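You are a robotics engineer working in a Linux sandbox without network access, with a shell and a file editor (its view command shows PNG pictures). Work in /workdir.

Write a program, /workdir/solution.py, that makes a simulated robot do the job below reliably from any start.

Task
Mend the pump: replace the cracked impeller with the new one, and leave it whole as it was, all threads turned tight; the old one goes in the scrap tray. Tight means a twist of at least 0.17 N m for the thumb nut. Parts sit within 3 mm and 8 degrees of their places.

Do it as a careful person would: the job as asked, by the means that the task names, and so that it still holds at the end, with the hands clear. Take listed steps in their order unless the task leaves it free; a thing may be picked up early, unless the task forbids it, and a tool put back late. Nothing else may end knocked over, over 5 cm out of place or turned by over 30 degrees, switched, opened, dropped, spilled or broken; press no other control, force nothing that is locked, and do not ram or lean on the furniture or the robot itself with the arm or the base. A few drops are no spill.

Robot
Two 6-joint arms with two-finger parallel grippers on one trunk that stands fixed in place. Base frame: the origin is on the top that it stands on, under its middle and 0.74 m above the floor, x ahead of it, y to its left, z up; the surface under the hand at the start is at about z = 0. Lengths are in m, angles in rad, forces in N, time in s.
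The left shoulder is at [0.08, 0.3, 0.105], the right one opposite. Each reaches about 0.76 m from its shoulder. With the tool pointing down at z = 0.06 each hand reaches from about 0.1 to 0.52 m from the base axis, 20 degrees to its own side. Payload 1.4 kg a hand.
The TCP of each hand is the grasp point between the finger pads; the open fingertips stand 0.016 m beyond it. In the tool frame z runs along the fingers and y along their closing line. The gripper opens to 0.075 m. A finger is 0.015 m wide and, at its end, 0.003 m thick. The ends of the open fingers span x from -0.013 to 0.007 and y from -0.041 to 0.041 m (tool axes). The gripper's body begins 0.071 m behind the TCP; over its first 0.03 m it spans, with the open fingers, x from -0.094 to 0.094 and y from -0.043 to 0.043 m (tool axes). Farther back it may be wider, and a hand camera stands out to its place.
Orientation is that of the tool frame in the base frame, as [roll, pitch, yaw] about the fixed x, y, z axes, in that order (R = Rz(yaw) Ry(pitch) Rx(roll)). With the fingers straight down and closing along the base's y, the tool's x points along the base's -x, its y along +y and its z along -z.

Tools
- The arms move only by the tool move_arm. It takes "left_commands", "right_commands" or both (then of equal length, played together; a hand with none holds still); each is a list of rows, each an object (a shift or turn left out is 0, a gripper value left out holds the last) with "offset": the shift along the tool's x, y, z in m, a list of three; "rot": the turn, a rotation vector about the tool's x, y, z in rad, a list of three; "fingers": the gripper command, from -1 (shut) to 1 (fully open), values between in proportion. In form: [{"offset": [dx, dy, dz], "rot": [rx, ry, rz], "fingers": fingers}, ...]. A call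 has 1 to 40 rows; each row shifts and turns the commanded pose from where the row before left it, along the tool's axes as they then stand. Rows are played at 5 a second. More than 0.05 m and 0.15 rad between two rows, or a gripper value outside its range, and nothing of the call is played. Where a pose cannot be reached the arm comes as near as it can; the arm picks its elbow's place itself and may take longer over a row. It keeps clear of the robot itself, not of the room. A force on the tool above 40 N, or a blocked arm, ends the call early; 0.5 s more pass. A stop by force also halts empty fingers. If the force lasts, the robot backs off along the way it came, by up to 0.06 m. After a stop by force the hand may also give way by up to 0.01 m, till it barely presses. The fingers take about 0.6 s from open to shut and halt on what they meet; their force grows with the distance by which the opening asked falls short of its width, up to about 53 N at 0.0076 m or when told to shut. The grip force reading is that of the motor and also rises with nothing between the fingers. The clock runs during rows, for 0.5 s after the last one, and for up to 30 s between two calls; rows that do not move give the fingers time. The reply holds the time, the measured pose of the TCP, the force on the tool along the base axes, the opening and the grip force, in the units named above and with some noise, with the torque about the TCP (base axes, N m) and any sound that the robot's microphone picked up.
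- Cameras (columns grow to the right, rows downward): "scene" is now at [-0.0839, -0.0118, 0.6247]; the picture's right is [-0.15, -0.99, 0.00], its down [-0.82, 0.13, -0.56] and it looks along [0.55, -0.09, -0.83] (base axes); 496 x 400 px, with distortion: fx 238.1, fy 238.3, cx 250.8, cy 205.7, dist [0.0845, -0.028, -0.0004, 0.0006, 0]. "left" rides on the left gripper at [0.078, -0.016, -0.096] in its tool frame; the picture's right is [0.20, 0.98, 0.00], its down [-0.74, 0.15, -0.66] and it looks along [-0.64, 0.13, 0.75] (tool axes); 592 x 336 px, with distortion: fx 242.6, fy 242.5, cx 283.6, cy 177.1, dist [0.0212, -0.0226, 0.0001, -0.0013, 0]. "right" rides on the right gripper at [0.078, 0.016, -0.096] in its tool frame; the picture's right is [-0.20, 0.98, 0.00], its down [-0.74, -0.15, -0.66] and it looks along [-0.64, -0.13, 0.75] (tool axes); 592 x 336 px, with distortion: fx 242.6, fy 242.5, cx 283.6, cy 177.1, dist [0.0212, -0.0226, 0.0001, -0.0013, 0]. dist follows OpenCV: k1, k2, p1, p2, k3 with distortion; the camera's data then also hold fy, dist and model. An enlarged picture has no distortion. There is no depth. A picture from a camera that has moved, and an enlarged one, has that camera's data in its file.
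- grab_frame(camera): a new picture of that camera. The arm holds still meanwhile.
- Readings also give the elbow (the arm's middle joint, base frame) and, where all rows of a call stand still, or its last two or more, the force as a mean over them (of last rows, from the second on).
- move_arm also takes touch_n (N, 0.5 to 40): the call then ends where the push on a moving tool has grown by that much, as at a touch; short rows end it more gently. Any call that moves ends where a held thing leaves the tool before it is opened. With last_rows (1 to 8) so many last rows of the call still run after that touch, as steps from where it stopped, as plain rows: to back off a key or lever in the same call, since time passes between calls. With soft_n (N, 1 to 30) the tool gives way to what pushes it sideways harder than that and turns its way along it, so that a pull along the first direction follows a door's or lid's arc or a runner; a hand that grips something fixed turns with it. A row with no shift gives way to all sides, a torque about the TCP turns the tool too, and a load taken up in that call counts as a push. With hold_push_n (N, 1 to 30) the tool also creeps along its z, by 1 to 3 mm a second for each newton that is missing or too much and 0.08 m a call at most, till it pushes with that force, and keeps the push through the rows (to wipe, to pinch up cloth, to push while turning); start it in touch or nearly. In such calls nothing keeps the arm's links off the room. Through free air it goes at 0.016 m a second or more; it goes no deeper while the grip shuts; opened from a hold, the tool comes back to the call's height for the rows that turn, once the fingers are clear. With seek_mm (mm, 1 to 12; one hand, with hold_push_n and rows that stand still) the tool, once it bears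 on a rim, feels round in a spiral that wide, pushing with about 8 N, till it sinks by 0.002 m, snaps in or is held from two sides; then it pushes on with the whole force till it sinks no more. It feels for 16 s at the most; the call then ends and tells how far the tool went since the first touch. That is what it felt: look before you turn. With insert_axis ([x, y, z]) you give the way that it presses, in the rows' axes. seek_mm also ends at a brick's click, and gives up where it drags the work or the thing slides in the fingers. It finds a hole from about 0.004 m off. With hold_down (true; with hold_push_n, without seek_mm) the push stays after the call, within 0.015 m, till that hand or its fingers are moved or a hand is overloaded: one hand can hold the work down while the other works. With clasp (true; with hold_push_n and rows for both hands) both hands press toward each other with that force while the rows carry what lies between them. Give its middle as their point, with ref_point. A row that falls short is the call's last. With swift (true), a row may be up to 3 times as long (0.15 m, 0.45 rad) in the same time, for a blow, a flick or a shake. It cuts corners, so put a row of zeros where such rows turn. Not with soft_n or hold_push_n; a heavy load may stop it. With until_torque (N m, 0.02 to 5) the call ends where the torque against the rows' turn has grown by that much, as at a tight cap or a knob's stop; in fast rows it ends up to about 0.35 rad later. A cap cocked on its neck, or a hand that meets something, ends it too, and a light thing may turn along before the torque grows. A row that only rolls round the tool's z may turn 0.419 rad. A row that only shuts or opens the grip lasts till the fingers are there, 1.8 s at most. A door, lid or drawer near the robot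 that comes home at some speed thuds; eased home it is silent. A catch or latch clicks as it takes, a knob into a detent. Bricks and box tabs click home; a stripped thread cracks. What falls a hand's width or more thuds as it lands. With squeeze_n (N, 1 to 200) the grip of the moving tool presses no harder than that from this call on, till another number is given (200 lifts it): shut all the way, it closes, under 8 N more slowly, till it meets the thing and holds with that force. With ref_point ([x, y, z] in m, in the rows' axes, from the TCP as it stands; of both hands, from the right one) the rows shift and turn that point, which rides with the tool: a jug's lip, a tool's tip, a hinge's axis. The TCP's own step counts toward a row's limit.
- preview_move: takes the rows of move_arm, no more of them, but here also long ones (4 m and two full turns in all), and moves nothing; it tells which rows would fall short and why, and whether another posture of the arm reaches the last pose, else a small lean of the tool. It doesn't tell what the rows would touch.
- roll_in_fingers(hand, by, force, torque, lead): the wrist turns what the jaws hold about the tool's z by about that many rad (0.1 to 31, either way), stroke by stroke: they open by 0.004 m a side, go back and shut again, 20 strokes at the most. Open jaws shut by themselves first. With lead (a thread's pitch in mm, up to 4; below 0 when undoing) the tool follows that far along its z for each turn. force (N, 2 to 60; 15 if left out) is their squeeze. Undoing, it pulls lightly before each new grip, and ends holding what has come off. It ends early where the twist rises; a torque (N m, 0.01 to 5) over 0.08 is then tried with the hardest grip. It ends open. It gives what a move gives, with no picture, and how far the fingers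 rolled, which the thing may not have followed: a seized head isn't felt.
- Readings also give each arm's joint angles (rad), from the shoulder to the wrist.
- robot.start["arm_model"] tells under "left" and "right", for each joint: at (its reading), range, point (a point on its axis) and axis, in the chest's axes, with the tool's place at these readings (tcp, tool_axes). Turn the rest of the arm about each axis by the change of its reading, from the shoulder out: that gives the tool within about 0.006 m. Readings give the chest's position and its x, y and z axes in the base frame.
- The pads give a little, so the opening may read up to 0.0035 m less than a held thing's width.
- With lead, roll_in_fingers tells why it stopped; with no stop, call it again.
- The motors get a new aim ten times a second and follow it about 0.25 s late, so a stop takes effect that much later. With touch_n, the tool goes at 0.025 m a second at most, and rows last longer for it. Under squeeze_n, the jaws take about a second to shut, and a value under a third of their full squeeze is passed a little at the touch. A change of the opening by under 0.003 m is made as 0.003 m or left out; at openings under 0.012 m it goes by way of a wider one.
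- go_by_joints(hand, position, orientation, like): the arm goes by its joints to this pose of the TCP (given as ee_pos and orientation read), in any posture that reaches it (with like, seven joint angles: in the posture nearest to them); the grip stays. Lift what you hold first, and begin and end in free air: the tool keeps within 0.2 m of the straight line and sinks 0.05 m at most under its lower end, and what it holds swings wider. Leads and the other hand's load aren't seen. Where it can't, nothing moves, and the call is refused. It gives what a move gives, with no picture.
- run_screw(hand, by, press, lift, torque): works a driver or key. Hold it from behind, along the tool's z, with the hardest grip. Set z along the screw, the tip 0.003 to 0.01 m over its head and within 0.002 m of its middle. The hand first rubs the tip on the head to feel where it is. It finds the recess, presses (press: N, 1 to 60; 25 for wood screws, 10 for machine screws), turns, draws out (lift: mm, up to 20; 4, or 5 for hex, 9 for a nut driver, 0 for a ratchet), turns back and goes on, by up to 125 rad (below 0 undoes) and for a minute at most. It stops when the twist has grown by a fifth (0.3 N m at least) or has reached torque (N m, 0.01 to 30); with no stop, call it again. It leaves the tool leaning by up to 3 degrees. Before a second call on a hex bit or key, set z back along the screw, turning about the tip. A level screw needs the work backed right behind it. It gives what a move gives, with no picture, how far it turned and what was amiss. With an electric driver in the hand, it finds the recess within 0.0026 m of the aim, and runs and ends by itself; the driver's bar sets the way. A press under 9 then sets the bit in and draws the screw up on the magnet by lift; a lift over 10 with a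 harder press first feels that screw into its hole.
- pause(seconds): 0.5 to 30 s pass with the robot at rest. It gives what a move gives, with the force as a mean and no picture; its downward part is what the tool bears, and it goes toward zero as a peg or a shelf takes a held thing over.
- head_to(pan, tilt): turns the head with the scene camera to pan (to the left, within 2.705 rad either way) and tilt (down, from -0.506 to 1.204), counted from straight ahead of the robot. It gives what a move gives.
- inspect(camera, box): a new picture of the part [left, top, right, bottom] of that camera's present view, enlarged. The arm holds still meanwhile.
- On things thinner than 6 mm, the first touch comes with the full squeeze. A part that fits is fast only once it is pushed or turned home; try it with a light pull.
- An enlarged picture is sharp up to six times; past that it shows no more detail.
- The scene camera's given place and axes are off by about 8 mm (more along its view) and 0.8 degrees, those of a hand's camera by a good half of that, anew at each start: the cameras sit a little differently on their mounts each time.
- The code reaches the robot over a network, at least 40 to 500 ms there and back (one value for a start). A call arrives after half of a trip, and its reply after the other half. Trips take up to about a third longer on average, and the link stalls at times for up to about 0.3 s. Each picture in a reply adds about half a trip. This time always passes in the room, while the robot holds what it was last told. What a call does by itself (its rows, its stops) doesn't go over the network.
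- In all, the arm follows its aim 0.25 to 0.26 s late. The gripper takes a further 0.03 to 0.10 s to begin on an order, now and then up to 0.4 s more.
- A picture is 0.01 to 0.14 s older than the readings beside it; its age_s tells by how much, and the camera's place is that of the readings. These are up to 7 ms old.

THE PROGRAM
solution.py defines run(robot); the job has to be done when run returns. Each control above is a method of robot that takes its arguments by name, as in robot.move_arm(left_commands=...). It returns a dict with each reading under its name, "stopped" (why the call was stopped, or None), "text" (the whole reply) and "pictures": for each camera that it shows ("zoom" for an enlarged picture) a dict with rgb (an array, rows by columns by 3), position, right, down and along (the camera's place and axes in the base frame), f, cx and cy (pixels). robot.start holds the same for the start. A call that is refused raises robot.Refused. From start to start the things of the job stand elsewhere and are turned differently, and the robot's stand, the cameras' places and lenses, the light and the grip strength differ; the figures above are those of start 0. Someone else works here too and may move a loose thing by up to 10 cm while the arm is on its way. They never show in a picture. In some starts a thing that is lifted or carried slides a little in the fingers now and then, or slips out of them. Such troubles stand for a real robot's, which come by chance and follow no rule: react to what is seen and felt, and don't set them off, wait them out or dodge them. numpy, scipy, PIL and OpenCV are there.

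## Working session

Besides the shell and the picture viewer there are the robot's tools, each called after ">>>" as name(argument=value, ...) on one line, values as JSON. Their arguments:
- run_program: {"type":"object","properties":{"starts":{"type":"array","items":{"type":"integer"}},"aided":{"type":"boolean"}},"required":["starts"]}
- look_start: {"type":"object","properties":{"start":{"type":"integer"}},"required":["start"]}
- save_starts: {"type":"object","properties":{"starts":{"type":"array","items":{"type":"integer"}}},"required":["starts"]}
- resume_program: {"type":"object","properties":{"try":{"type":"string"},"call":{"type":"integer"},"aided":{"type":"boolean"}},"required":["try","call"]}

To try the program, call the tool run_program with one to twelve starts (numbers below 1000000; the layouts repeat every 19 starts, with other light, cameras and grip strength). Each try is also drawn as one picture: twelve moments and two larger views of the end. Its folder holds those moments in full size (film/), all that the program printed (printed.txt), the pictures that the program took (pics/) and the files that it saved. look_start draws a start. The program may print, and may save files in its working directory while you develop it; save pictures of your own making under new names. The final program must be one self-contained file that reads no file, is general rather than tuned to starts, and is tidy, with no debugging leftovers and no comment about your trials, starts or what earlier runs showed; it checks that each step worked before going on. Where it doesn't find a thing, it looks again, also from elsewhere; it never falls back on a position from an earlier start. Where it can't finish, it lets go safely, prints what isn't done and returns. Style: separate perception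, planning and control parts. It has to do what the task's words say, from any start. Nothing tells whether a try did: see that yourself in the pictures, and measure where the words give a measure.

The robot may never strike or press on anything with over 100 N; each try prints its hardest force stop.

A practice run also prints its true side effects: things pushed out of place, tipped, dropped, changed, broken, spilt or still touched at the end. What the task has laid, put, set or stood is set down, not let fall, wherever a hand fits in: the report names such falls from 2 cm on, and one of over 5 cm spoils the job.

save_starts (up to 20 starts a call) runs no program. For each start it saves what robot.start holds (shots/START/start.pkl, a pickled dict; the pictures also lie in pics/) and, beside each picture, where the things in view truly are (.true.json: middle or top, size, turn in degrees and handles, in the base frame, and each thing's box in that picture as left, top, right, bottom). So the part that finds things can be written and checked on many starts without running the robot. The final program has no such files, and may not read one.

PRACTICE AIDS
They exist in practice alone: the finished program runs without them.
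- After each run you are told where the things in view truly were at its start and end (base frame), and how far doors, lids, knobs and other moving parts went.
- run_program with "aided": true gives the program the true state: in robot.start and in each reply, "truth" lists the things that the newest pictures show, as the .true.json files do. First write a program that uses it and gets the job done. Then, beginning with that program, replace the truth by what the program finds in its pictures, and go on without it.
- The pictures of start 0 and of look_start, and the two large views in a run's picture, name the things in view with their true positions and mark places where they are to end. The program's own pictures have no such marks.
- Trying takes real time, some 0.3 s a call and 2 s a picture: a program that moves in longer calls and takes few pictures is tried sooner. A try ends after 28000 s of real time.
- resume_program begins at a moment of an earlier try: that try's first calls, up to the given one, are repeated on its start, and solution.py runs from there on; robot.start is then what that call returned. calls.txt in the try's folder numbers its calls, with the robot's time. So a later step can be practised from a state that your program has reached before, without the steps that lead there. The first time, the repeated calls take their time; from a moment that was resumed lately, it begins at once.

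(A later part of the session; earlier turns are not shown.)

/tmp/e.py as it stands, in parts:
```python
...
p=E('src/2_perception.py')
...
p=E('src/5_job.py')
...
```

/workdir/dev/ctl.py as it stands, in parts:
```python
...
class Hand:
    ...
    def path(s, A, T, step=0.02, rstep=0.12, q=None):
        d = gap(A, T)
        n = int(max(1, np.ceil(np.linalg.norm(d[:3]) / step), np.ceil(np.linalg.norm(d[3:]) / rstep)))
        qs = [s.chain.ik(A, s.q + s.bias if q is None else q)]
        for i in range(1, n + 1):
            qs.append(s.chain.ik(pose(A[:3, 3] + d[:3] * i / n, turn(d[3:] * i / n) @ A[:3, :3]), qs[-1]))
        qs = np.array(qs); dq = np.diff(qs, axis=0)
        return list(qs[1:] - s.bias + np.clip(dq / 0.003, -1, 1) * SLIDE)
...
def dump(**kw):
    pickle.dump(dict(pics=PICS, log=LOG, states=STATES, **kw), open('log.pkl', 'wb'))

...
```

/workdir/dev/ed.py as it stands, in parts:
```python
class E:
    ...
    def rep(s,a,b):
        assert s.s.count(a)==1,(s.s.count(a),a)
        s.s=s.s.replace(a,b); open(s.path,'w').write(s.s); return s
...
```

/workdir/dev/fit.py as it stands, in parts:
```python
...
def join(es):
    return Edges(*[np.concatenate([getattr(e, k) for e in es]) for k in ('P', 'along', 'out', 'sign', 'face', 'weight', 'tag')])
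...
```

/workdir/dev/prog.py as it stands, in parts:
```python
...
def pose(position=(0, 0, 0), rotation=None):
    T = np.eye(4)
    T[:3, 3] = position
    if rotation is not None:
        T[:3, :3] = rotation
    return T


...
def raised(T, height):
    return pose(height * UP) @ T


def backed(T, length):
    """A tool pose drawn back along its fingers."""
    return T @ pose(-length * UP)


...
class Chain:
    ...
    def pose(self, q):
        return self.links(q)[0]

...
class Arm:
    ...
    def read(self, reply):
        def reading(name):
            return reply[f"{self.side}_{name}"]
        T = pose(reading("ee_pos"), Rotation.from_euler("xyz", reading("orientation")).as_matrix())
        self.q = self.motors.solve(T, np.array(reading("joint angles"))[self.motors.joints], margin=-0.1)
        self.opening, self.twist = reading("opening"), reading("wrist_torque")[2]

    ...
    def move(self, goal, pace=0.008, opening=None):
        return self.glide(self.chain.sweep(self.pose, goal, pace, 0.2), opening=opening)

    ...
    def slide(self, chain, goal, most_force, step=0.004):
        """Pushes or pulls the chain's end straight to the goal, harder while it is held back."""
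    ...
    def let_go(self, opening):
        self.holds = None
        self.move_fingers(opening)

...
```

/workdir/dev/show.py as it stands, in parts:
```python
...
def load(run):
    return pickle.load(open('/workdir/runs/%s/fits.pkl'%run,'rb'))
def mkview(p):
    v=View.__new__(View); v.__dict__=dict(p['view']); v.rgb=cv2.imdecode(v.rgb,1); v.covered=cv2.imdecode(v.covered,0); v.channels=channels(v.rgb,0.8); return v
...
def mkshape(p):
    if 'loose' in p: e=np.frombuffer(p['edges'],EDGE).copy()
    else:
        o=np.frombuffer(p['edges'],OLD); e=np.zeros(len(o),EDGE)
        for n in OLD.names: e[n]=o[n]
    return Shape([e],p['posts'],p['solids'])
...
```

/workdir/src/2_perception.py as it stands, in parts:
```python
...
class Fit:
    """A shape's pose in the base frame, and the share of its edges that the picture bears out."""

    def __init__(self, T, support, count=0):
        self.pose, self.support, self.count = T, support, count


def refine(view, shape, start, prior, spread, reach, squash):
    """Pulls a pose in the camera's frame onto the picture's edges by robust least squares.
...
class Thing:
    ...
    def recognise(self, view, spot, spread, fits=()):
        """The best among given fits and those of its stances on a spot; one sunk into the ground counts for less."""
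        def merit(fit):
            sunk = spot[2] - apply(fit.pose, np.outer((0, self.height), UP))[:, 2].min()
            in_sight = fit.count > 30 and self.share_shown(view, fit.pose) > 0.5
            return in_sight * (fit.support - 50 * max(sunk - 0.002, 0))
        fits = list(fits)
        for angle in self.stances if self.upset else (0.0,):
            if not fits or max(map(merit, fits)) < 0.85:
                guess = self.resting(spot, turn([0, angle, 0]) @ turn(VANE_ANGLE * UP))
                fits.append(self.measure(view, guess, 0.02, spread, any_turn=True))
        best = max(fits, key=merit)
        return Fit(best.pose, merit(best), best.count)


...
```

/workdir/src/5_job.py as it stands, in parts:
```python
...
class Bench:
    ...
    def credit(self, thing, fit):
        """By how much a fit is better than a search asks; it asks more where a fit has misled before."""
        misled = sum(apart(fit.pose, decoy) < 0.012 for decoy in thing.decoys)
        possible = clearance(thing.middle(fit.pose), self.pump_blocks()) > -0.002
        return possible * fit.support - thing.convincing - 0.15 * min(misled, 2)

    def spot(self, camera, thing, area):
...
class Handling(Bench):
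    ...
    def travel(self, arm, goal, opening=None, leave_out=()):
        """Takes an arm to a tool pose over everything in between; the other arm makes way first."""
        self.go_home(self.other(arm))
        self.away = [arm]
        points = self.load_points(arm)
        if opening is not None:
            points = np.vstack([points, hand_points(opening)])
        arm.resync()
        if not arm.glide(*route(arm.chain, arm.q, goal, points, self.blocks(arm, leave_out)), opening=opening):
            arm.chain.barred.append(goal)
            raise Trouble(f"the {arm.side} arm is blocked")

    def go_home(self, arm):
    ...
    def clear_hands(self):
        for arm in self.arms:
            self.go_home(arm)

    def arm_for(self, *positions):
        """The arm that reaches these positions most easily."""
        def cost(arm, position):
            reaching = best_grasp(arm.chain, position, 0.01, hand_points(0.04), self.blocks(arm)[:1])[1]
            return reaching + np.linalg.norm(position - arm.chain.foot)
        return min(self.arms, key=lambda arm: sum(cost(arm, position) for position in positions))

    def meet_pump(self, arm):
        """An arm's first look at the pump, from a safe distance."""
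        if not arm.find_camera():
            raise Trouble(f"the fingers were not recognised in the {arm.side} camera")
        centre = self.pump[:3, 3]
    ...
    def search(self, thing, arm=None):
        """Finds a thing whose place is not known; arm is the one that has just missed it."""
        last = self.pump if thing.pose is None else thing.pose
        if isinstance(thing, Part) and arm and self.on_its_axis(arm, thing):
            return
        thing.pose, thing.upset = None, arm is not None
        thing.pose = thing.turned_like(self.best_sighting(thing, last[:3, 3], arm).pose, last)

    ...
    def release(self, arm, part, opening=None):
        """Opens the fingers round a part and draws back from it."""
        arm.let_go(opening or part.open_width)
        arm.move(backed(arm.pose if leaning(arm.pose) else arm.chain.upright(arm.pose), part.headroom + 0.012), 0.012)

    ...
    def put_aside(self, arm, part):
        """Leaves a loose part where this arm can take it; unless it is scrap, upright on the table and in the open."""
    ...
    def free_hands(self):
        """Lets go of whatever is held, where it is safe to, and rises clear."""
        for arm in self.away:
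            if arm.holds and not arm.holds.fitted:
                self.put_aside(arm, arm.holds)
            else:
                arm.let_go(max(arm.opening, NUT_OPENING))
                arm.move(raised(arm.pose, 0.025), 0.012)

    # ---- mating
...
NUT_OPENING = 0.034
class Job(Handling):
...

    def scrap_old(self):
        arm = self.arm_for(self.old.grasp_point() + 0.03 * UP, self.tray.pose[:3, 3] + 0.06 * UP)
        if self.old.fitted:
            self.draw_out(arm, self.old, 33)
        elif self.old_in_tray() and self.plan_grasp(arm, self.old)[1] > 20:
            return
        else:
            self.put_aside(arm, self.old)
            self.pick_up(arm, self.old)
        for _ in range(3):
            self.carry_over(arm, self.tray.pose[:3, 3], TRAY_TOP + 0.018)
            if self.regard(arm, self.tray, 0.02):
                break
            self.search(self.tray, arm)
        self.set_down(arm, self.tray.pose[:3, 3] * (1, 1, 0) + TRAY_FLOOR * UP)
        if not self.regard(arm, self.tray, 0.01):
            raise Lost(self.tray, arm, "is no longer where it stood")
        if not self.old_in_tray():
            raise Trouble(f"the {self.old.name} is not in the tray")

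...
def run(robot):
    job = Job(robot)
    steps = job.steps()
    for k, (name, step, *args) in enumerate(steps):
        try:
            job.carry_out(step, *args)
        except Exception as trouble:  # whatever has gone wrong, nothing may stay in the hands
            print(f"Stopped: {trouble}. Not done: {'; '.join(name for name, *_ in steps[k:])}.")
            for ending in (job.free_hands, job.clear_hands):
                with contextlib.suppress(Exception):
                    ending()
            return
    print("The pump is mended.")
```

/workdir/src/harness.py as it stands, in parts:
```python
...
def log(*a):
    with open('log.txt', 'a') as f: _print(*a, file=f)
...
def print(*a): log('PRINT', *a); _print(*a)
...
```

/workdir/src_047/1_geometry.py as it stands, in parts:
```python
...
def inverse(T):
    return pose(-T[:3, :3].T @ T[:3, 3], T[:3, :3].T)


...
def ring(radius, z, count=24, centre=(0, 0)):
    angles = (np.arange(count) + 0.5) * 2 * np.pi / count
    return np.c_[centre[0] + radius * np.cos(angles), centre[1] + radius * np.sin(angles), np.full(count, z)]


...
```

>>> run_program(starts=[163,170,171,172,173,174,175,176], aided=true)

```text
start 163: the program ran to its end; ended at 1693 s after 891 calls; force stops 0; side effects: none; picture: runs/051_start163/film.png
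truly, at the start (base frame, m): new impeller middle [0.176, -0.084, 0.019], turned 94.0 degrees; pump cover middle [0.28, 0.002, 0.085], turned -90.0 degrees; thumb nut middle [0.321, 0.002, 0.084], turned -90.0 degrees; thumb nut middle [0.259, 0.038, 0.084], turned -90.0 degrees; thumb nut middle [0.26, -0.034, 0.084], turned -90.0 degrees; scrap top [0.265, -0.207, 0.004], turned -97.0 degrees; scrap tray middle [0.265, -0.207, 0.014], turned -97.0 degrees; pump leaflet middle [0.512, 0.056, 0.133], turned -70.0 degrees
truly, at the end (base frame, m): new impeller middle [0.176, -0.084, 0.019], turned 94.0 degrees; pump cover middle [0.28, 0.002, 0.085], turned -90.0 degrees; thumb nut middle [0.045, -0.047, 0.012], turned -159.0 degrees; thumb nut middle [0.259, 0.038, 0.084], turned -90.0 degrees; thumb nut middle [0.259, -0.034, 0.084], turned -90.0 degrees; scrap top [0.265, -0.207, 0.004], turned -97.0 degrees; scrap tray middle [0.265, -0.207, 0.014], turned -97.0 degrees; pump leaflet middle [0.512, 0.056, 0.133], turned -70.0 degrees
the thumb nut 1 slipped out of the fingers; trying again
the thumb nut 1 is no longer where it stood; trying again
the thumb nut 1 is no longer where it stood; trying again
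the thumb nut 1 is no longer where it stood; trying again
step 1 fit = _best(s, *a); log('FOUND', *fit.by, '%.2f' % fit.support, posed(fit.pose)); return fit
  File "solution.py", line 1638, in best_sighting
    raise Trouble(f"the {thing.name} cannot be found")
<run_path>.Trouble: the thumb nut 1 cannot be found

start 170: the program ran to its end; ended at 3748 s after 930 calls; force stops 0; side effects: none; picture: runs/051_start170/film.png
truly, at the start (base frame, m): new impeller middle [0.206, 0.244, 0.019], turned -118.0 degrees; pump cover middle [0.33, 0.052, 0.085], turned -90.0 degrees; thumb nut middle [0.371, 0.052, 0.084], turned -90.0 degrees; thumb nut middle [0.309, 0.088, 0.084], turned -90.0 degrees; thumb nut middle [0.31, 0.016, 0.084], turned -90.0 degrees; scrap top [0.29, -0.127, 0.004], turned -117.0 degrees; pump leaflet middle [0.515, 0.11, 0.133], turned -88.0 degrees; scrap tray middle [0.29, -0.127, 0.014], turned -117.0 degrees
truly, at the end (base frame, m): pump cover middle [0.33, 0.052, 0.085], turned -89.0 degrees; thumb nut middle [0.371, 0.052, 0.084], turned -119.0 degrees; thumb nut middle [0.31, 0.088, 0.084], turned 5.0 degrees; thumb nut middle [0.31, 0.016, 0.084], turned 7.0 degrees; cracked impeller middle [0.292, -0.13, 0.022], turned -117.0 degrees; scrap top [0.29, -0.129, 0.004], turned -117.0 degrees; pump leaflet middle [0.516, 0.116, 0.133], turned -88.0 degrees; scrap tray middle [0.29, -0.129, 0.014], turned -117.0 degrees
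the cracked impeller slipped out of the fingers; trying again
the cracked impeller is no longer where it stood; trying again
the cracked impeller is no longer where it stood; trying again
the thumb nut 1 slipped out of the fingers; trying again

start 171: the program ran to its end; ended at 1609 s after 816 calls; force stops 0; side effects: none; picture: runs/051_start171/film.png
truly, at the start (base frame, m): new impeller middle [0.19, 0.096, 0.019], turned 63.0 degrees; pump cover middle [0.33, -0.048, 0.085], turned -90.0 degrees; thumb nut middle [0.371, -0.048, 0.084], turned -90.0 degrees; thumb nut middle [0.309, -0.012, 0.084], turned -90.0 degrees; thumb nut middle [0.31, -0.084, 0.084], turned -90.0 degrees; scrap top [0.282, -0.261, 0.004], turned -67.0 degrees; scrap tray middle [0.282, -0.261, 0.014], turned -67.0 degrees; pump leaflet middle [0.601, -0.173, 0.133], turned -90.0 degrees
truly, at the end (base frame, m): pump cover middle [0.33, -0.049, 0.085], turned -90.0 degrees; thumb nut middle [0.371, -0.048, 0.084], turned 14.0 degrees; thumb nut middle [0.31, -0.012, 0.084], turned -29.0 degrees; thumb nut middle [0.31, -0.084, 0.084], turned 104.0 degrees; cracked impeller middle [0.281, -0.262, 0.023], turned -59.0 degrees; scrap top [0.282, -0.261, 0.004], turned -67.0 degrees; scrap tray middle [0.282, -0.261, 0.014], turned -67.0 degrees; pump leaflet middle [0.601, -0.173, 0.133], turned -90.0 degrees
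the thumb nut 1 slipped out of the fingers; trying again
the thumb nut 3 slipped out of the fingers; trying again
the cover slipped out of the fingers; trying again
the cracked impeller slipped out of the fingers; trying again
the new impeller slipped out of the fingers; trying again
the thumb nut 2 slipped out of the fingers; trying again
the thumb nut 3 slipped out of the fingers; trying again

start 172: the program ran to its end; ended at 1305 s after 649 calls; force stops 0; side effects: none; picture: runs/051_start172/film.png
truly, at the start (base frame, m): new impeller middle [0.302, 0.117, 0.019], turned -180.0 degrees; pump cover middle [0.28, -0.048, 0.085], turned -90.0 degrees; thumb nut middle [0.321, -0.048, 0.084], turned -90.0 degrees; thumb nut middle [0.259, -0.012, 0.084], turned -90.0 degrees; thumb nut middle [0.26, -0.084, 0.084], turned -90.0 degrees; scrap top [0.192, -0.225, 0.004], turned -115.0 degrees; scrap tray middle [0.192, -0.225, 0.014], turned -115.0 degrees; pump leaflet middle [0.554, -0.077, 0.133], turned -98.0 degrees
truly, at the end (base frame, m): pump cover middle [0.281, -0.048, 0.085], turned -90.0 degrees; thumb nut middle [0.321, -0.048, 0.084], turned 0.0 degrees; thumb nut middle [0.259, -0.012, 0.084], turned 127.0 degrees; thumb nut middle [0.259, -0.084, 0.084], turned 4.0 degrees; cracked impeller middle [0.18, -0.247, 0.022], turned 54.0 degrees; scrap top [0.18, -0.245, 0.004], turned -112.0 degrees; scrap tray middle [0.18, -0.245, 0.014], turned -112.0 degrees; pump leaflet middle [0.554, -0.077, 0.133], turned -98.0 degrees
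the cracked impeller slipped out of the fingers; trying again
the thumb nut 2 is no longer where it stood; trying again
the thumb nut 2 slipped out of the fingers; trying again

start 173: the program ran to its end; ended at 1120 s after 645 calls; force stops 0; side effects: none; picture: runs/051_start173/film.png
truly, at the start (base frame, m): new impeller middle [0.173, 0.142, 0.019], turned -7.0 degrees; pump cover middle [0.33, 0.052, 0.085], turned -90.0 degrees; thumb nut middle [0.371, 0.052, 0.084], turned -90.0 degrees; thumb nut middle [0.309, 0.088, 0.084], turned -90.0 degrees; thumb nut middle [0.31, 0.016, 0.084], turned -90.0 degrees; scrap top [0.28, -0.129, 0.004], turned -96.0 degrees; scrap tray middle [0.28, -0.129, 0.014], turned -96.0 degrees; pump leaflet middle [0.605, 0.144, 0.133], turned -91.0 degrees
truly, at the end (base frame, m): pump cover middle [0.33, 0.052, 0.085], turned 150.0 degrees; thumb nut middle [0.371, 0.052, 0.084], turned -3.0 degrees; thumb nut middle [0.309, 0.088, 0.084], turned 98.0 degrees; thumb nut middle [0.309, 0.016, 0.084], turned -7.0 degrees; cracked impeller middle [0.28, -0.129, 0.023], turned -56.0 degrees; scrap top [0.28, -0.129, 0.004], turned -96.0 degrees; scrap tray middle [0.28, -0.129, 0.014], turned -96.0 degrees; pump leaflet middle [0.605, 0.144, 0.133], turned -91.0 degrees
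the cover slipped out of the fingers; trying again
the thumb nut 2 slipped out of the fingers; trying again

start 174: the program ran to its end; ended at 872 s after 408 calls; force stops 0; side effects: ip new is still touched; picture: runs/051_start174/film.png
truly, at the start (base frame, m): new impeller middle [0.23, 0.26, 0.019], turned -157.0 degrees; pump cover middle [0.23, 0.052, 0.085], turned -90.0 degrees; thumb nut middle [0.271, 0.052, 0.084], turned -90.0 degrees; thumb nut middle [0.209, 0.088, 0.084], turned -90.0 degrees; thumb nut middle [0.21, 0.016, 0.084], turned -90.0 degrees; scrap top [0.251, -0.146, 0.004], turned -105.0 degrees; scrap tray middle [0.251, -0.146, 0.014], turned -105.0 degrees; pump leaflet middle [0.488, -0.061, 0.133], turned -102.0 degrees
truly, at the end (base frame, m): new impeller middle [0.09, 0.04, 0.041], turned 133.0 degrees; thumb nut middle [0.356, 0.055, 0.008], turned 120.0 degrees; cracked impeller middle [0.246, -0.174, 0.023], turned 145.0 degrees; scrap top [0.247, -0.171, 0.004], turned -99.0 degrees; scrap tray middle [0.247, -0.171, 0.014], turned -99.0 degrees; pump leaflet middle [0.488, -0.061, 0.133], turned -102.0 degrees
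the thumb nut 2 slipped out of the fingers; trying again
the cover slipped out of the fingers; trying again
the cracked impeller slipped out of the fingers; trying again
the new impeller slipped out of the fingers; trying again
the new impeller slipped out of the fingers; trying again
the left arm is blocked; trying again
the left arm is blocked; trying again
the left arm is blocked; trying again
the left arm is blocked; trying again
the left arm is blocked; trying again
step 6 ~~~~^^^^^^^^^^^^^^^^^^^^^^^^^^^
  File "solution.py", line 2202, in travel
    return _travel(s, arm, *a, **k)
  File "solution.py", line 1555, in travel
    raise Trouble(f"the {arm.side} arm is blocked")
<run_path>.Trouble: the left arm is blocked

start 175: the program ran to its end; ended at 2624 s after 1268 calls; force stops 0; side effects: none; picture: runs/051_start175/film.png
truly, at the start (base frame, m): new impeller middle [0.166, 0.135, 0.019], turned 4.0 degrees; pump cover middle [0.28, 0.052, 0.085], turned -90.0 degrees; thumb nut middle [0.321, 0.052, 0.084], turned -90.0 degrees; thumb nut middle [0.259, 0.088, 0.084], turned -90.0 degrees; thumb nut middle [0.26, 0.016, 0.084], turned -90.0 degrees; scrap top [0.16, -0.083, 0.004], turned -127.0 degrees; pump leaflet middle [0.494, -0.005, 0.133], turned -78.0 degrees; scrap tray middle [0.16, -0.083, 0.014], turned -127.0 degrees
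truly, at the end (base frame, m): pump cover middle [0.28, 0.053, 0.085], turned -90.0 degrees; thumb nut middle [0.321, 0.052, 0.084], turned 121.0 degrees; thumb nut middle [0.26, 0.016, 0.084], turned -11.0 degrees; thumb nut middle [0.26, 0.088, 0.084], turned -27.0 degrees; cracked impeller middle [0.112, -0.073, 0.022], turned 6.0 degrees; scrap top [0.128, -0.084, 0.004], turned -121.0 degrees; pump leaflet middle [0.498, -0.005, 0.133], turned -80.0 degrees; scrap tray middle [0.128, -0.084, 0.014], turned -121.0 degrees
the thumb nut 1 slipped out of the fingers; trying again
the thumb nut 1 is no longer where it stood; trying again
the thumb nut 1 is no longer where it stood; trying again
the thumb nut 1 is no longer where it stood; trying again
the thumb nut 1 is no longer where it stood; trying again
the thumb nut 1 is no longer where it stood; trying again
the cover slipped out of the fingers; trying again
the cracked impeller slipped out of the fingers; trying again
the new impeller slipped out of the fingers; trying again
the cover slipped out of the fingers; trying again
the thumb nut 1 slipped out of the fingers; trying again
the thumb nut 2 slipped out of the fingers; trying again
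the thumb nut 3 is no longer where it stood; trying again

start 176: the program ran to its end; ended at 1297 s after 610 calls; force stops 0; side effects: none; picture: runs/051_start176/film.png
truly, at the start (base frame, m): new impeller middle [0.296, 0.134, 0.019], turned 179.0 degrees; pump cover middle [0.28, -0.048, 0.085], turned -90.0 degrees; thumb nut middle [0.321, -0.048, 0.084], turned -90.0 degrees; thumb nut middle [0.259, -0.012, 0.084], turned -90.0 degrees; thumb nut middle [0.26, -0.084, 0.084], turned -90.0 degrees; scrap top [0.229, -0.256, 0.004], turned -64.0 degrees; pump leaflet middle [0.509, -0.126, 0.133], turned -78.0 degrees; scrap tray middle [0.229, -0.256, 0.014], turned -64.0 degrees
truly, at the end (base frame, m): pump cover middle [0.281, -0.048, 0.085], turned -90.0 degrees; thumb nut middle [0.321, -0.048, 0.084], turned 21.0 degrees; thumb nut middle [0.26, -0.012, 0.084], turned -8.0 degrees; thumb nut middle [0.26, -0.084, 0.084], turned 2.0 degrees; cracked impeller middle [0.229, -0.258, 0.023], turned -59.0 degrees; scrap top [0.229, -0.256, 0.004], turned -64.0 degrees; scrap tray middle [0.229, -0.256, 0.014], turned -64.0 degrees; pump leaflet middle [0.509, -0.126, 0.133], turned -78.0 degrees
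the cover slipped out of the fingers; trying again
the new impeller slipped out of the fingers; trying again
```

```bash
cd /workdir; cp dev/final_047.py solution.py; awk '/new impeller slipped/{f++} f>=2' runs/051_start174/log.txt | grep -v '^   fit\|^   corr' | sed 's/lag \[[^]]*\]//; s/approached as far as the arm can//' | cut -c1-200 | head -70
```

```text
PRINT the new impeller slipped out of the fingers; trying again
369 790 l move_fingers<let_go<free_hands [179.0 16.6 137.3] [-27.5 -8.2] roll -0.16  f [-0.3, 0.1, 0.5] mz 0.02 w 0.034
370 792 l move<free_hands<<module> [179.1 17.4 162.1] [-25.1 -11.9] roll -0.13  f [0.2, -1.4, 0.6] mz -0.01 w 0.034
372 795 l travel<travel<on_its_axis [237.2 53.7 139.1] [0.0 0.4] roll 0.00  f [2.3, -2.6, 1.7] mz -0.02 w 0.075
   missed left 131
376 800 l travel<travel<go_home [397.2 297.0 120.9] [-0.1 -0.5] roll 0.02  f [-0.2, -0.4, 0.7] mz 0.01 w 0.075
   maybe head 133 0.94 [61.2 38.8 33.8] lean 131 to 46
FOUND head 133 0.94 [61.2 38.8 33.8] lean 131 to 46
380 813 l travel<travel<approach [93.5 69.1 61.8] [-29.4 -28.4] roll -0.88  f [-1.0, -0.4, 1.4] mz 0.08 w 0.075
SEEN l True 133 0.85 [58.3 35.3 33.6] lean 132 to 46
383 820 l travel<travel<approach [79.2 55.2 47.3] [-29.6 -28.2] roll -0.81  f [0.4, 0.4, 1.6] mz 0.0 w 0.075
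SEEN l True 134 0.33 [56.5 35.2 33.6] lean 132 to 46
385 835 l settle<grip<pick_up [75.8 55.4 43.0] [-30.5 -27.3] roll -0.82  f [-0.5, 1.3, 0.3] mz 0.03 w 0.075
386 836 l move<lower_fingers<grip [67.3 45.9 32.0] [-29.9 -28.0] roll -0.78  f [0.9, -0.3, 1.2] mz -0.05 w 0.075
!! 387 move_arm None left hand out of reach, : row 1 (row 1: the arm would meet the robot's body; short by 0.003 m and 0.017 rad)
388 837 l move_fingers<shut<close_on [67.3 45.9 31.9] [-29.9 -28.0] roll -0.78  f [1.1, 0.2, 1.1] mz 0.0 w 0.075
      T new impeller (0.065, 0.048, 0.018) 135.0 132
389 840 l move_fingers<shut<close_on [67.7 45.9 31.8] [-29.9 -28.1] roll -0.77  f [-0.6, 0.5, 0.7] mz 0.03 w 0.0488
GRASP l True 0.0488 [67.7 45.9 31.8] lean 134 to -137
      T new impeller (0.07, 0.059, 0.025) 135.0 131
390 841 l move<pick_up<put_aside [74.8 57.2 38.1] [-29.6 -27.4] roll -0.79  f [-0.4, -0.6, -2.3] mz 0.05 w 0.0443 part [63.8 46.3 39.6]
      T new impeller (0.071, 0.059, 0.025) 135.0 131
      T new impeller (0.083, 0.042, 0.041) 131.0 117
!! 392 move_arm None left hand out of reach, : row 4 (row 4: the arm would meet the robot's body; short by 0.025 m and 0.279 rad)
393 847 l travel<travel<carry_over [83.3 38.9 52.8] [-23.2 -17.9] roll -0.90  f [0.1, 0.2, -0.3] mz -0.03 w 0.0443 part [71.6 28.9 50.5]
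PRINT the left arm is blocked; trying again
      T new impeller (0.083, 0.044, 0.04) 131.0 116
!! 395 move_arm None left hand out of reach, : row 1 (row 1: the arm would meet the robot's body; short by 0.025 m and 0.279 rad)
396 851 l travel<travel<carry_over [83.7 40.2 51.4] [-23.0 -17.4] roll -0.90  f [-0.5, 0.2, 0.3] mz 0.02 w 0.0443 part [71.9 30.3 48.9]
PRINT the left arm is blocked; trying again
      T new impeller (0.084, 0.045, 0.039) 133.0 115
!! 398 move_arm None left hand out of reach, : row 1 (row 1: the arm would meet the robot's body; short by 0.013 m and 0.262 rad)
399 856 l travel<travel<carry_over [84.3 41.4 50.9] [-22.4 -17.3] roll -0.87  f [0.5, 0.6, -0.1] mz -0.02 w 0.0443 part [72.8 31.2 48.3]
PRINT the left arm is blocked; trying again
      T new impeller (0.09, 0.038, 0.038) 131.0 109
!! 401 move_arm None left hand out of reach, : row 1 (row 1: the arm would meet the robot's body; short by 0.016 m and 0.157 rad)
402 861 l travel<travel<carry_over [89.2 33.9 49.5] [-18.9 -13.0] roll -0.92  f [-0.6, -0.5, -1.5] mz -0.02 w 0.0443 part [77.6 24.3 45.3]
PRINT the left arm is blocked; trying again
      T new impeller (0.09, 0.04, 0.041) 133.0 108
!! 404 move_arm None left hand out of reach, : row 3 (row 3: the arm would meet the robot's body; short by 0.012 m and 0.279 rad)
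405 867 l travel<travel<carry_over [89.6 35.6 52.1] [-18.1 -12.6] roll -0.87  f [0.9, -0.6, -0.7] mz -0.02 w 0.0443 part [78.5 25.7 47.6]
PRINT the left arm is blocked; trying again
!! 407 move_arm None left hand out of reach, : row 1 (row 1: the arm would meet the robot's body; short by 0.016 m and 0.314 rad)
408 872 l travel<travel<carry_over [89.6 35.8 52.1] [-18.1 -12.6] roll -0.87  f [-0.7, -0.3, -0.7] mz -0.01 w 0.0443 part [78.5 25.8 47.6]
Traceback (most recent call last):
  File "solution.py", line 2255, in drive
    log('=== STEP', k, name); job.carry_out(step, *args); checkpoint(job, k)
                              ~~~~~~~~~~~~~^^^^^^^^^^^^^
  File "solution.py", line 2109, in carry_out
    self.free_hands()
    ~~~~~~~~~~~~~~~^^
  File "solution.py", line 1808, in free_hands
    self.put_aside(arm, arm.holds)
    ~~~~~~~~~~~~~~^^^^^^^^^^^^^^^^
  File "solution.py", line 1799, in put_aside
    self.set_down(carrier, self.resting_place(part, [arm] + [carrier] * (carrier is not arm)))
    ~~~~~~~~~~~~~^^^^^^^^^^^^^^^^^^^^^^^^^^^^^^^^^^^^^^^^^^^^^^^^^^^^^^^^^^^^^^^^^^^^^^^^^^^^^
  File "solution.py", line 1775, in set_down
    goal = self.carry_over(arm, spot, 0.02)
  File "solution.py", line 1769, in carry_over
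    self.travel(arm, raised(tool, height))
    ~~~~~~~~~~~^^^^^^^^^^^^^^^^^^^^^^^^^^^
  File "solution.py", line 2202, in travel
    return _travel(s, arm, *a, **k)
  File "solution.py", line 1555, in travel
    raise Trouble(f"the {arm.side} arm is blocked")
<run_path>.Trouble: the left arm is blocked
```

```bash
cd /workdir && for s in 163 170 175; do echo "== $s"; awk '/slipped/{f++} f==1' runs/051_start$s/log.txt | grep 'FOUND\|SEEN\|GRASP\|PRINT\|^!!\| T ' | grep -v 'since the first' | sed 's/; trying again//; s/the commanded pose.*//; s/^ *//' | cut -c1-100 | head -$([ $s = 163 ] && echo 14 || echo 30); done; grep -h '^!!' runs/051_*/log.txt | grep -v 'held thing\|emulated\|since the first\|robot.s body' | cut -c1-150
```

```text
== 163
PRINT the thumb nut 1 slipped out of the fingers
FOUND left 39 0.59 [332.2 27.5 88.3] lean 52 to -159
SEEN l True 159 0.00 [332.2 27.5 88.3] lean 52 to -159
SEEN l False 166 0.00 [332.2 27.5 88.3] lean 52 to -159
PRINT the thumb nut 1 is no longer where it stood
FOUND head 1201 0.57 [443.4 325.8 10.6] lean 69 to 105
SEEN l False 1213 0.16 [443.4 325.8 10.6] lean 69 to 105
PRINT the thumb nut 1 is no longer where it stood
FOUND head 2248 0.61 [463.5 443.8 6.1] lean 49 to 0
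SEEN l False 2266 0.00 [463.5 443.8 6.1] lean 49 to 0
PRINT the thumb nut 1 is no longer where it stood
fit = _best(s, *a); log('FOUND', *fit.by, '%.2f' % fit.support, posed(fit.pose)); return fit
== 170
PRINT the cracked impeller slipped out of the fingers
FOUND right 467 0.64 [457.3 -79.9 20.2] lean 96 to -87
SEEN r True 491 0.46 [464.9 -119.7 8.3] lean 19 to 89
SEEN r True 498 0.60 [467.3 -116.1 5.2] lean 24 to 93
T pump leaflet (0.516, 0.115, 0.133) -88.0 0
T pump leaflet (0.516, 0.116, 0.133) -88.0 0
GRASP r False 0.0 [468.4 -112.9 42.2] lean 134 to 91
T pump leaflet (0.516, 0.117, 0.133) -88.0 0
SEEN r True 505 0.19 [466.1 -127.3 28.5] lean 83 to -179
SEEN r True 512 0.48 [451.7 -129.0 16.3] lean 27 to 80
GRASP r False 0.0 [447.9 -122.3 49.2] lean 135 to 47
SEEN r False 519 0.32 [451.7 -129.0 16.3] lean 27 to 80
PRINT the cracked impeller is no longer where it stood
FOUND right 618 0.64 [440.0 -75.5 15.4] lean 97 to -87
SEEN r True 678 0.53 [449.7 -118.1 8.1] lean 27 to 93
SEEN r True 685 0.23 [461.8 -125.9 28.0] lean 89 to -180
GRASP r False 0.0 [451.4 -133.6 35.9] lean 134 to 95
SEEN r True 692 0.57 [442.0 -138.8 23.1] lean 29 to 92
SEEN r False 699 0.16 [442.0 -138.8 23.1] lean 29 to 92
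PRINT the cracked impeller is no longer where it stood
FOUND left 876 0.74 [321.2 -53.0 20.5] lean 90 to 65
SEEN r True 876 0.34 [321.6 -52.6 21.0] lean 89 to 65
SEEN r True 883 0.87 [320.3 -51.0 21.5] lean 90 to 65
SEEN r True 884 0.49 [322.1 -52.4 22.8] lean 91 to 64
SEEN r True 891 0.40 [321.1 -51.7 23.0] lean 91 to 64
T cracked impeller (0.336, -0.041, 0.024) -27.0 90
GRASP r True 0.0349 [323.3 -48.4 32.4] lean 149 to 64
T cracked impeller (0.331, -0.049, 0.035) -27.0 90
T cracked impeller (0.293, -0.125, 0.073) -117.0 121
SEEN r True 898 0.83 [282.4 -123.1 -0.4] lean 0 to -32
== 175
PRINT the thumb nut 1 slipped out of the fingers
FOUND head 63 0.66 [132.3 -22.8 12.7] lean 72 to -37
SEEN l True 63 0.44 [132.3 -22.8 12.7] lean 72 to -37
SEEN l True 70 0.56 [134.4 -22.8 4.3] lean 74 to -37
T scrap tray (0.157, -0.087, 0.014) -125.0 0
SEEN l True 77 0.33 [134.4 -22.8 4.3] lean 74 to -37
T scrap tray (0.156, -0.086, 0.018) -125.0 5
T scrap tray (0.155, -0.086, 0.02) -125.0 7
SEEN l False 84 0.25 [134.4 -22.8 4.3] lean 74 to -37
PRINT the thumb nut 1 is no longer where it stood
T scrap tray (0.151, -0.083, 0.014) -124.0 0
FOUND head 153 0.65 [104.4 -50.1 8.7] lean 72 to -34
SEEN r False 231 0.27 [104.4 -50.1 8.7] lean 72 to -34
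PRINT the thumb nut 1 is no longer where it stood
FOUND head 300 0.62 [115.5 -33.6 8.7] lean 72 to -34
SEEN r True 372 0.32 [115.5 -33.6 8.7] lean 72 to -34
T scrap tray (0.149, -0.081, 0.014) -124.0 0
SEEN r False 379 0.37 [115.5 -33.6 8.7] lean 72 to -34
PRINT the thumb nut 1 is no longer where it stood
FOUND head 430 0.55 [127.2 -11.6 8.9] lean 72 to -34
SEEN r True 526 0.37 [127.2 -11.6 8.9] lean 72 to -34
T scrap tray (0.149, -0.08, 0.014) -125.0 0
SEEN r False 533 0.24 [127.2 -11.6 8.9] lean 72 to -34
PRINT the thumb nut 1 is no longer where it stood
FOUND right 674 0.56 [217.4 -58.9 12.5] lean 71 to -123
SEEN r True 680 0.36 [217.4 -58.9 12.5] lean 71 to -123
SEEN r True 687 0.25 [217.4 -58.9 12.5] lean 71 to -123
T scrap tray (0.143, -0.078, 0.014) -123.0 0
GRASP r False 0.0022 [207.9 -71.4 25.2] lean 155 to 57
SEEN r True 694 0.34 [217.4 -58.9 12.5] lean 71 to -123
```

```bash
cd /workdir && cat > /tmp/idx.py <<'E'
import sys,re
run=sys.argv[1]; L=open('/workdir/runs/%s/log.txt'%run).read().split('\n'); out=[]
for l in L:
    m=re.match(r'FOUND (\w+) (\d+) (\S+) (\[.*?\])',l)
    if m and float(m.group(3))<0.7:
        k=[x.split()[1] for x in L if x.startswith('   fit') and 'at '+m.group(4) in x and 'spot' in x]
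        if k: out.append(k[0])
print(run+':'+','.join(out[:int(sys.argv[2])]))
E
A=$(python /tmp/idx.py 051_start175 4); B=$(python /tmp/idx.py 051_start163 1); C=$(python /tmp/idx.py 051_start170 1); echo $A $B $C; python dev/sh2.py $A $B $C; python -c "
import cv2; i=cv2.imread('/tmp/a.png'); cv2.imwrite('/tmp/a.png',cv2.resize(i,None,fx=.75,fy=.75,interpolation=cv2.INTER_AREA))"; awk '/slipped/{f++} f==1' runs/051_start175/log.txt | grep 'FOUND\|GRASP\|T thumb' | tail -6 | cut -c1-100; sed -n '/^def nut_shape/,/^def stem_shape/p' src/2_perception.py; sed -n '/^def refine/,/^def slope_image/p' src/2_perception.py
```

```text
051_start175:62,152,299,429 051_start163:34 051_start170:464
      T thumb nut (0.259, 0.017, 0.1) 31.0 0
      T thumb nut (0.332, 0.223, 0.031) 30.0 0
      T thumb nut (0.331, 0.221, 0.014) 30.0 1
      T thumb nut (0.332, 0.221, 0.01) 30.0 1
      T thumb nut (0.332, 0.221, 0.008) 30.0 1
      T thumb nut (0.332, 0.221, 0.008) 30.0 0
def nut_shape(sign):
    return Shape([rim(0.01055, 0.016, 44, sign), rim(0.0032, 0.016, 20)],
                 [(0, 0, 0.005, 0.0155, 0.012), (0, 0, 0, 0.005, 0.008)])


def tumbled_nut_shape():
    """What shows of a nut from any side."""
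    rims = (0.01055, 0.016, 36), (0.0032, 0.016, 14), (0.0105, 0.006, 36), (0.0068, 0, 24), (0.004, 0, 16)
    walls = [wall(0.0113, 0.0068, 0.0145, 8, EITHER), wall(0.0074, 0.001, 0.005, 4, EITHER)]
    posts = [(0, 0, 0.0063, 0.0156, 0.0102), (0, 0, 0.0004, 0.0063, 0.0065)]
    return Polished([rim(*size) for size in rims] + walls, posts)


def stem_shape():
def refine(view, shape, start, prior, spread, reach, squash):
    """Pulls a pose in the camera's frame onto the picture's edges by robust least squares.

    Fitted along with it are the squash, the play of a loose piece, and the swell: by how many
    pixels the colour of a thing bleeds over its outline."""
    axis, expected = squash or (UP, 1.0)
    stiffness = np.diag([0.0] * 6 + [0.03 ** -2 if squash else 1e12] + [0.001 ** -2] * 2 + [1.0])
    stiffness[:6, :6] = np.linalg.inv(spread if np.ndim(spread) == 2 else np.diag(np.square(spread)))
    T, ratio, play, swell = start, expected, np.zeros(3), 0.0
    for reach in np.maximum(reach * np.array([1, 0.8, 0.6, 0.4, 0.25, 0]), 2):
        shown, pixels, normals = shape.deformed(squashing(axis, ratio), play).seen(view, T)
        if len(shown) < 12:
            return Fit(view.pose @ prior, 0.0)
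        loose, outline = shown["loose"][:, None], shown["shows"] >= OUTLINE
        pixels = pixels + swell * outline[:, None] * normals
        offsets, clarity = nearest_edges(view, pixels, normals, shown["sign"], reach)
        targets = pixels + offsets[:, None] * normals
        rigid = (shown["at"] - loose * play) @ squashing(axis, 1 / ratio)
        for _ in range(4):
            points = rigid @ squashing(axis, ratio) + loose * play
            inner = apply(T, points)
            misses = ((targets - view.pixels(inner)) * normals).sum(1) - swell * outline
            slope = np.c_[normals, -(normals * inner[:, :2]).sum(1) / inner[:, 2]] * (view.f / inner[:, 2:]) @ T[:3, :3]
            J = np.c_[slope, np.cross(points, slope), (slope @ axis) * (rigid @ axis), loose * slope[:, :2], outline]
            weights = clarity * shown["weight"] / (1 + (4 * misses / reach) ** 2)
            home = np.r_[gap(np.eye(4), inverse(T) @ prior), expected - ratio, -play[:2], -swell]
            pull = J.T @ (weights * misses) + stiffness @ home
            step = np.linalg.solve(J.T @ (weights[:, None] * J) + stiffness, pull)
            T, ratio = T @ pose(step[:3], turn(step[3:6])), ratio + step[6]
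            play, swell = play + np.r_[step[7:9], 0], swell + step[9]
    agreeing = shown["weight"] * clarity * (np.abs(misses) < 1)
    return Fit(view.pose @ T, agreeing.sum() / shown["weight"].sum(), len(shown))


def slope_image(view, stride):
```

View /tmp/a.png

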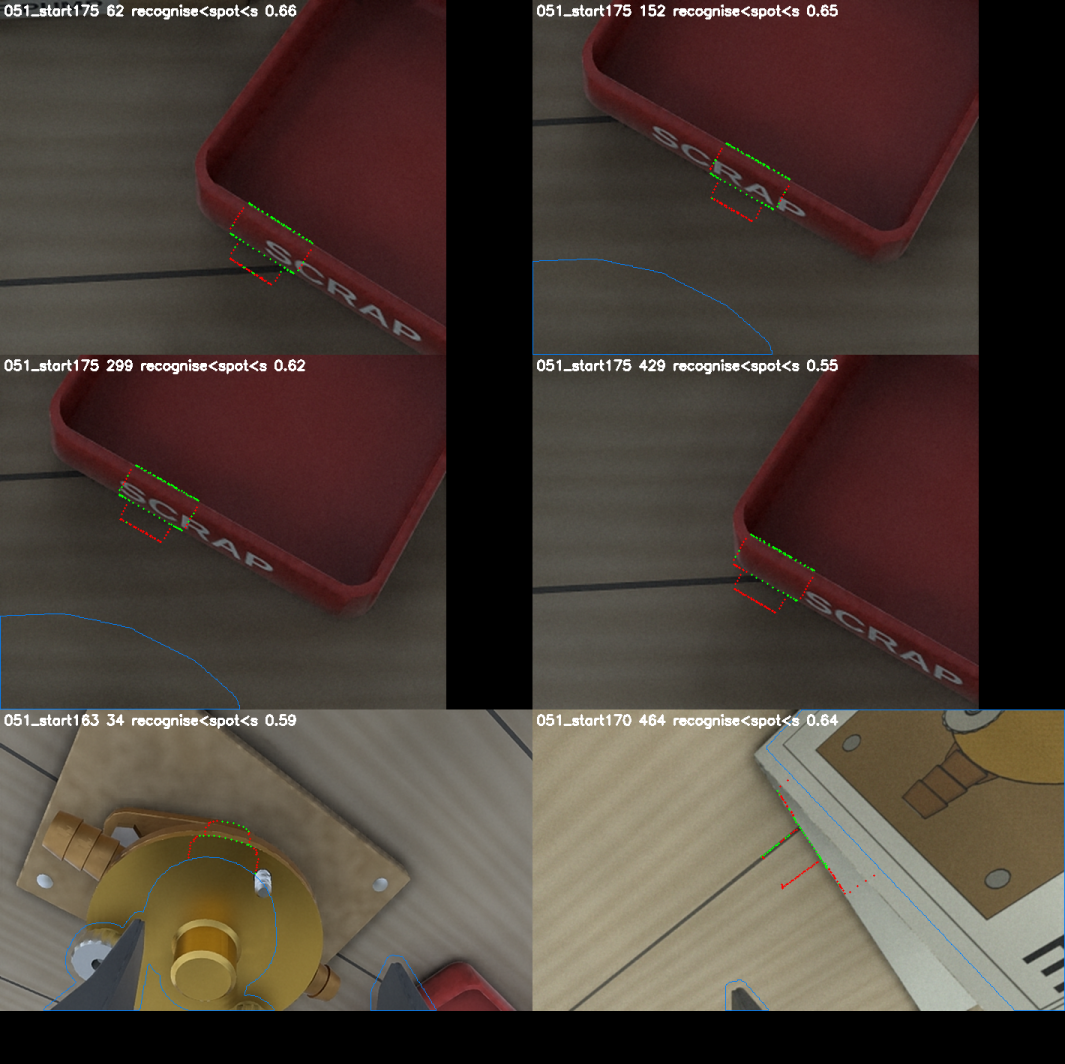

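```bash
cd /workdir && python - <<'E'
import sys; sys.path.insert(0,'dev')
from ed import *
e=E('src/2_perception.py')
e.rep('''    """A shape's pose in the base frame, and the share of its edges that the picture bears out."""

    def __init__(self, T, support, count=0):
        self.pose, self.support, self.count = T, support, count
''','''    """A shape's pose in the base frame, and the share of its edges that the picture bears out:
    of all of them, and of those that run in the direction in which it bears out least."""

    def __init__(self, T, support, count=0, weakest=0.0):
        self.pose, self.support, self.count, self.weakest = T, support, count, weakest
''')
e.rep('''    return Fit(view.pose @ T, agreeing.sum() / shown["weight"].sum(), len(shown))
''','''    facing = (normals @ ring(1, 0, 16)[:, :2].T) ** 6
    weakest = np.min(agreeing @ facing / (shown["weight"] @ facing + 1))
    return Fit(view.pose @ T, agreeing.sum() / shown["weight"].sum(), len(shown), weakest)
''')
e.rep('''        return Fit(best.pose, merit(best), best.count)
''','''        return Fit(best.pose, merit(best), best.count, best.weakest)
''')
E
grep -n -A3 '^def ring' src/1_geometry.py; python mk.py; cp dev/final_047.py solution.py
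cat > dev/ghosts2.py <<'E'
import sys,re,glob
sys.path.insert(0,'/workdir/dev')
from show import *
rows=[]
for f in sorted(sum((glob.glob('/workdir/runs/%s_*/log.txt'%r) for r in sys.argv[1:]),[])):
    L=open(f).read().split('\n'); name=None; P=None
    for i,l in enumerate(L):
        m=re.match(r'PRINT the (thumb nut|cover|new impeller|cracked impeller|scrap tray)',l)
        if m: name=m.group(1)
        m=re.match(r'FOUND (\w+) \S+ (\S+) (\[.*?\]) lean (\d+)',l)
        if m:
            ok=None if name else True
            for k in L[i+1:] if name else []:
                if k.startswith('GRASP') and 'True' in k: ok=True; break
                if k.startswith('PRINT') and ('no longer' in k or 'seen where' in k or 'no room' in k): ok=False; break
                if k.startswith('PRINT'): ok='?'; break
            ks=[int(x.split()[1]) for x in L[:i] if x.startswith('   fit') and 'at '+m.group(3) in x and 'spot' in x]
            if not ks or ok not in (True,False): continue
            P=P or load(f.split('/')[-2]); p=P[ks[-1]]; v=mkview(p); T=inverse(v.pose)@p['fit']
            fit=refine(v,mkshape(p),T,T,(1e-4,)*3+(1e-3,)*3,2,None)
            rows.append((name or 'first',ok,float(m.group(2)),fit.weakest,f.split('/')[-2],ks[-1]))
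pickle.dump(rows,open('/tmp/rows.pkl','wb'))
for name in sorted({r[0] for r in rows}):
    for ok in (True,False):
        s=sorted((r[3],r[2]) for r in rows if r[0]==name and r[1] is ok)
        if s: print(name,'real' if ok else 'ghost',len(s),' '.join('%d/%d'%(round(100*w),round(100*x)) for w,x in (s[:32] if ok else s)))
E
time python dev/ghosts2.py 033 034 038 043 044 046 050 051
```

```text
108:def ring(radius, z, count=24, centre=(0, 0)):
109-    angles = (np.arange(count) + 0.5) * 2 * np.pi / count
110-    return np.c_[centre[0] + radius * np.cos(angles), centre[1] + radius * np.sin(angles), np.full(count, z)]
111-
cover real 23 47/79 50/94 56/77 57/67 58/82 65/77 65/75 66/74 66/77 67/85 74/84 74/80 75/86 76/95 79/90 79/82 82/86 83/91 85/97 87/95 88/94 89/87 90/95
cracked impeller real 17 32/78 49/54 50/67 51/64 52/63 60/74 62/76 67/75 69/78 72/88 78/86 83/88 91/97 91/100 92/95 92/96 95/99
cracked impeller ghost 5 0/63 12/50 40/64 41/72 50/64
first real 144 36/75 39/75 40/81 42/78 43/78 46/75 47/75 48/76 48/78 51/85 53/78 53/78 53/78 53/82 55/79 56/84 57/80 58/84 59/80 60/84 60/81 60/81 60/80 60/82 61/86 61/79 61/82 62/88 62/81 62/81 62/81 63/84
new impeller real 15 10/59 69/80 75/89 77/88 77/85 78/88 78/84 79/89 81/89 81/92 83/90 83/92 84/94 86/91 89/93
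thumb nut real 142 23/56 23/69 26/66 27/66 30/65 30/73 31/66 31/84 32/61 34/80 34/67 34/71 35/79 35/71 36/73 36/65 37/74 38/59 38/55 39/80 39/80 39/59 40/73 41/65 42/68 42/70 43/57 43/67 44/75 45/61 45/66 46/66
thumb nut ghost 45 0/61 3/73 3/63 3/63 5/60 5/62 6/59 8/57 8/55 9/56 11/62 11/55 12/56 14/62 14/60 15/57 15/56 15/72 15/82 16/66 17/56 17/57 18/62 19/59 20/60 21/58 21/70 22/65 25/68 25/56 26/56 26/56 27/70 30/56 31/61 39/63 46/63 48/76 48/75 49/59 49/76 50/76 53/71 56/78 65/84
real	0m28.915s
user	0m7.534s
sys	0m1.487s
```

```bash
cd /workdir && python - <<'E'
import sys; sys.path.insert(0,'dev')
from ed import *
e=E('src/5_job.py')
e.rep('''        """By how much a fit is better than a search asks; it asks more where a fit has misled before."""
''','''        """By how much a fit is better than a search asks; it asks more where a fit has misled before.

        Edges have to agree in all directions, since straight lines alone match a thing seen edge on."""
''')
e.rep('''        return possible * fit.support - thing.convincing - 0.15 * min(misled, 2)
''','''        return min(possible * fit.support - thing.convincing - 0.15 * min(misled, 2), fit.weakest - 0.2)
''')
e.rep('''            arm.chain.barred.append(goal)
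''','''            arm.chain.barred.append(goal)
            arm.move(backed(arm.pose, 0.04))
''')
e.rep('''        for arm in self.away:
            if arm.holds and not arm.holds.fitted:
                self.put_aside(arm, arm.holds)
            else:
                arm.let_go(max(arm.opening, NUT_OPENING))
                arm.move(raised(arm.pose, 0.025), 0.012)
''','''        for arm in self.arms:
            if arm.holds and not arm.holds.fitted:
                self.put_aside(arm, arm.holds)
            elif arm in self.away:
                arm.let_go(max(arm.opening, NUT_OPENING))
                arm.move(raised(arm.pose, 0.025), 0.012)

    def lay_down(self):
        """The last resort for a part that cannot be carried anywhere: it is lowered until it rests, and let go."""
        for arm in self.arms:
            if arm.holds:
                arm.slide(arm.chain, raised(arm.pose, -arm.pose[2, 3]), most_force=4, step=0.008)
                self.release(arm, arm.holds)
''')
e.rep('''(job.free_hands, job.clear_hands)''','''(job.free_hands, job.lay_down, job.clear_hands)''')
e.rep('''    def scrap_old(self):
''','''    def scrap_old(self):
        if self.tray.pose is None:
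            self.search(self.tray)
''')
E
sed -n 40,80p dev/smoke.py | cut -c1-200
```

```text
                p=a.holds; P=a.motors.pose(q)@p.grip
                floor=(THREAD_START if isinstance(p,Nut) and not p.fitted else p.seat) if apart(a.motors.pose(s.q[a.side])@p.grip if 'slide' in names else P,s.job.in_pump(p,0))<.008 else s.job.ground(
                if 'slide' in names: q=a.motors.solve(raised(a.motors.pose(s.q[a.side]),max(floor,P[2,3])-(a.motors.pose(s.q[a.side])@p.grip)[2,3]),q)
                elif P[2,3]<floor: q=a.motors.solve(raised(a.motors.pose(q),floor-P[2,3]),q)
            s.q[a.side]=q
            if 'grip' in names or 'hover' in names:
                l=np.degrees(np.arccos(min(1,-a.motors.pose(q)[2,2])))
                if l>s.lean[0]: s.lean=(round(l,1),names[2:6])
            if a.holds and FAULTS.get('drop','?') in a.holds.name and 'travel' in names: FAULTS.pop('drop'); s.w[a.side]=0
        return s.reply()
    def go_by_joints(s,hand,position,orientation):
        s.cmd[hand]=pose(position,Rotation.from_euler('xyz',orientation).as_matrix()); return s.reply()
    def inspect(s,camera,box):
        assert box[2]>box[0] and box[3]>box[1]; return {'pictures':{'zoom':start['pictures'][camera]}}
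    def grab_frame(s,camera): return {'pictures':{camera:start['pictures'][camera]}}
    def head_to(s,pan,tilt): pass
robot=Fake(); MISSES=[int(FAULTS.get('miss',0))]
def locate(view,shape,guess,*a,**k):
    f=ins.stack(0); names=[x.function for x in f]; me=f[1].frame.f_locals
    if 'spot' in names:
        if MISSES[0]>0 and 'survey' not in names: MISSES[0]-=1; return Fit(guess,0,0)
        t=me['self']; return Fit(at('scrap tray') if t is robot.job.tray else at('new impeller') if t is robot.job.new else LAST.get(t,guess),.9,99)
    if 'pick_up' in names and 'regard' in names and FAULTS.get('move','?') in me['self'].name:
        FAULTS.pop('move'); LAST[me['self']]=guess; return Fit(guess,0,0)
    if 'gauge' in names and 'sight_pump' not in names and 'search' in names: return Fit(guess,float(FAULTS.get('inplace',0)),99)
    if 'gauge' in names and 'sight_pump' not in names and 'install' in names: return Fit(raised(guess,me['part'].seat-guess[2,3]),.9,99)
    return Fit(guess,.9,99)
LAST={}; Cover.weight=0
prog.locate=locate; prog.best_turn=lambda v,m,T,p:T
Thing.candidates=lambda s,v,area,g:[pose(g(grid(area,.1))[0,0]*(1,1,0))]
def find_pump(s): s.pump=at('pump cover',90); s.leaflet=at('pump leaflet',90)@pose((-.096+.028,0,0))
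Bench.find_pump=find_pump
_init=Job.__init__
def init(s,r): _init(s,r); r.setup(s)
Job.__init__=init
_route=route
def route2(chain,q,goal,points,blocks,**k):
    legs=_route(chain,q,goal,points,blocks,**k); qs=chain.follow([T for l in legs for T in l],q)
    c=min(clearance(apply(chain.pose(x),points),blocks) for x in qs[:-1]) if len(qs)>1 else 1
    if c<robot.worst[0]: robot.worst=(round(c,4),[x.function for x in ins.stack(0)][2:5])
    return legs
```

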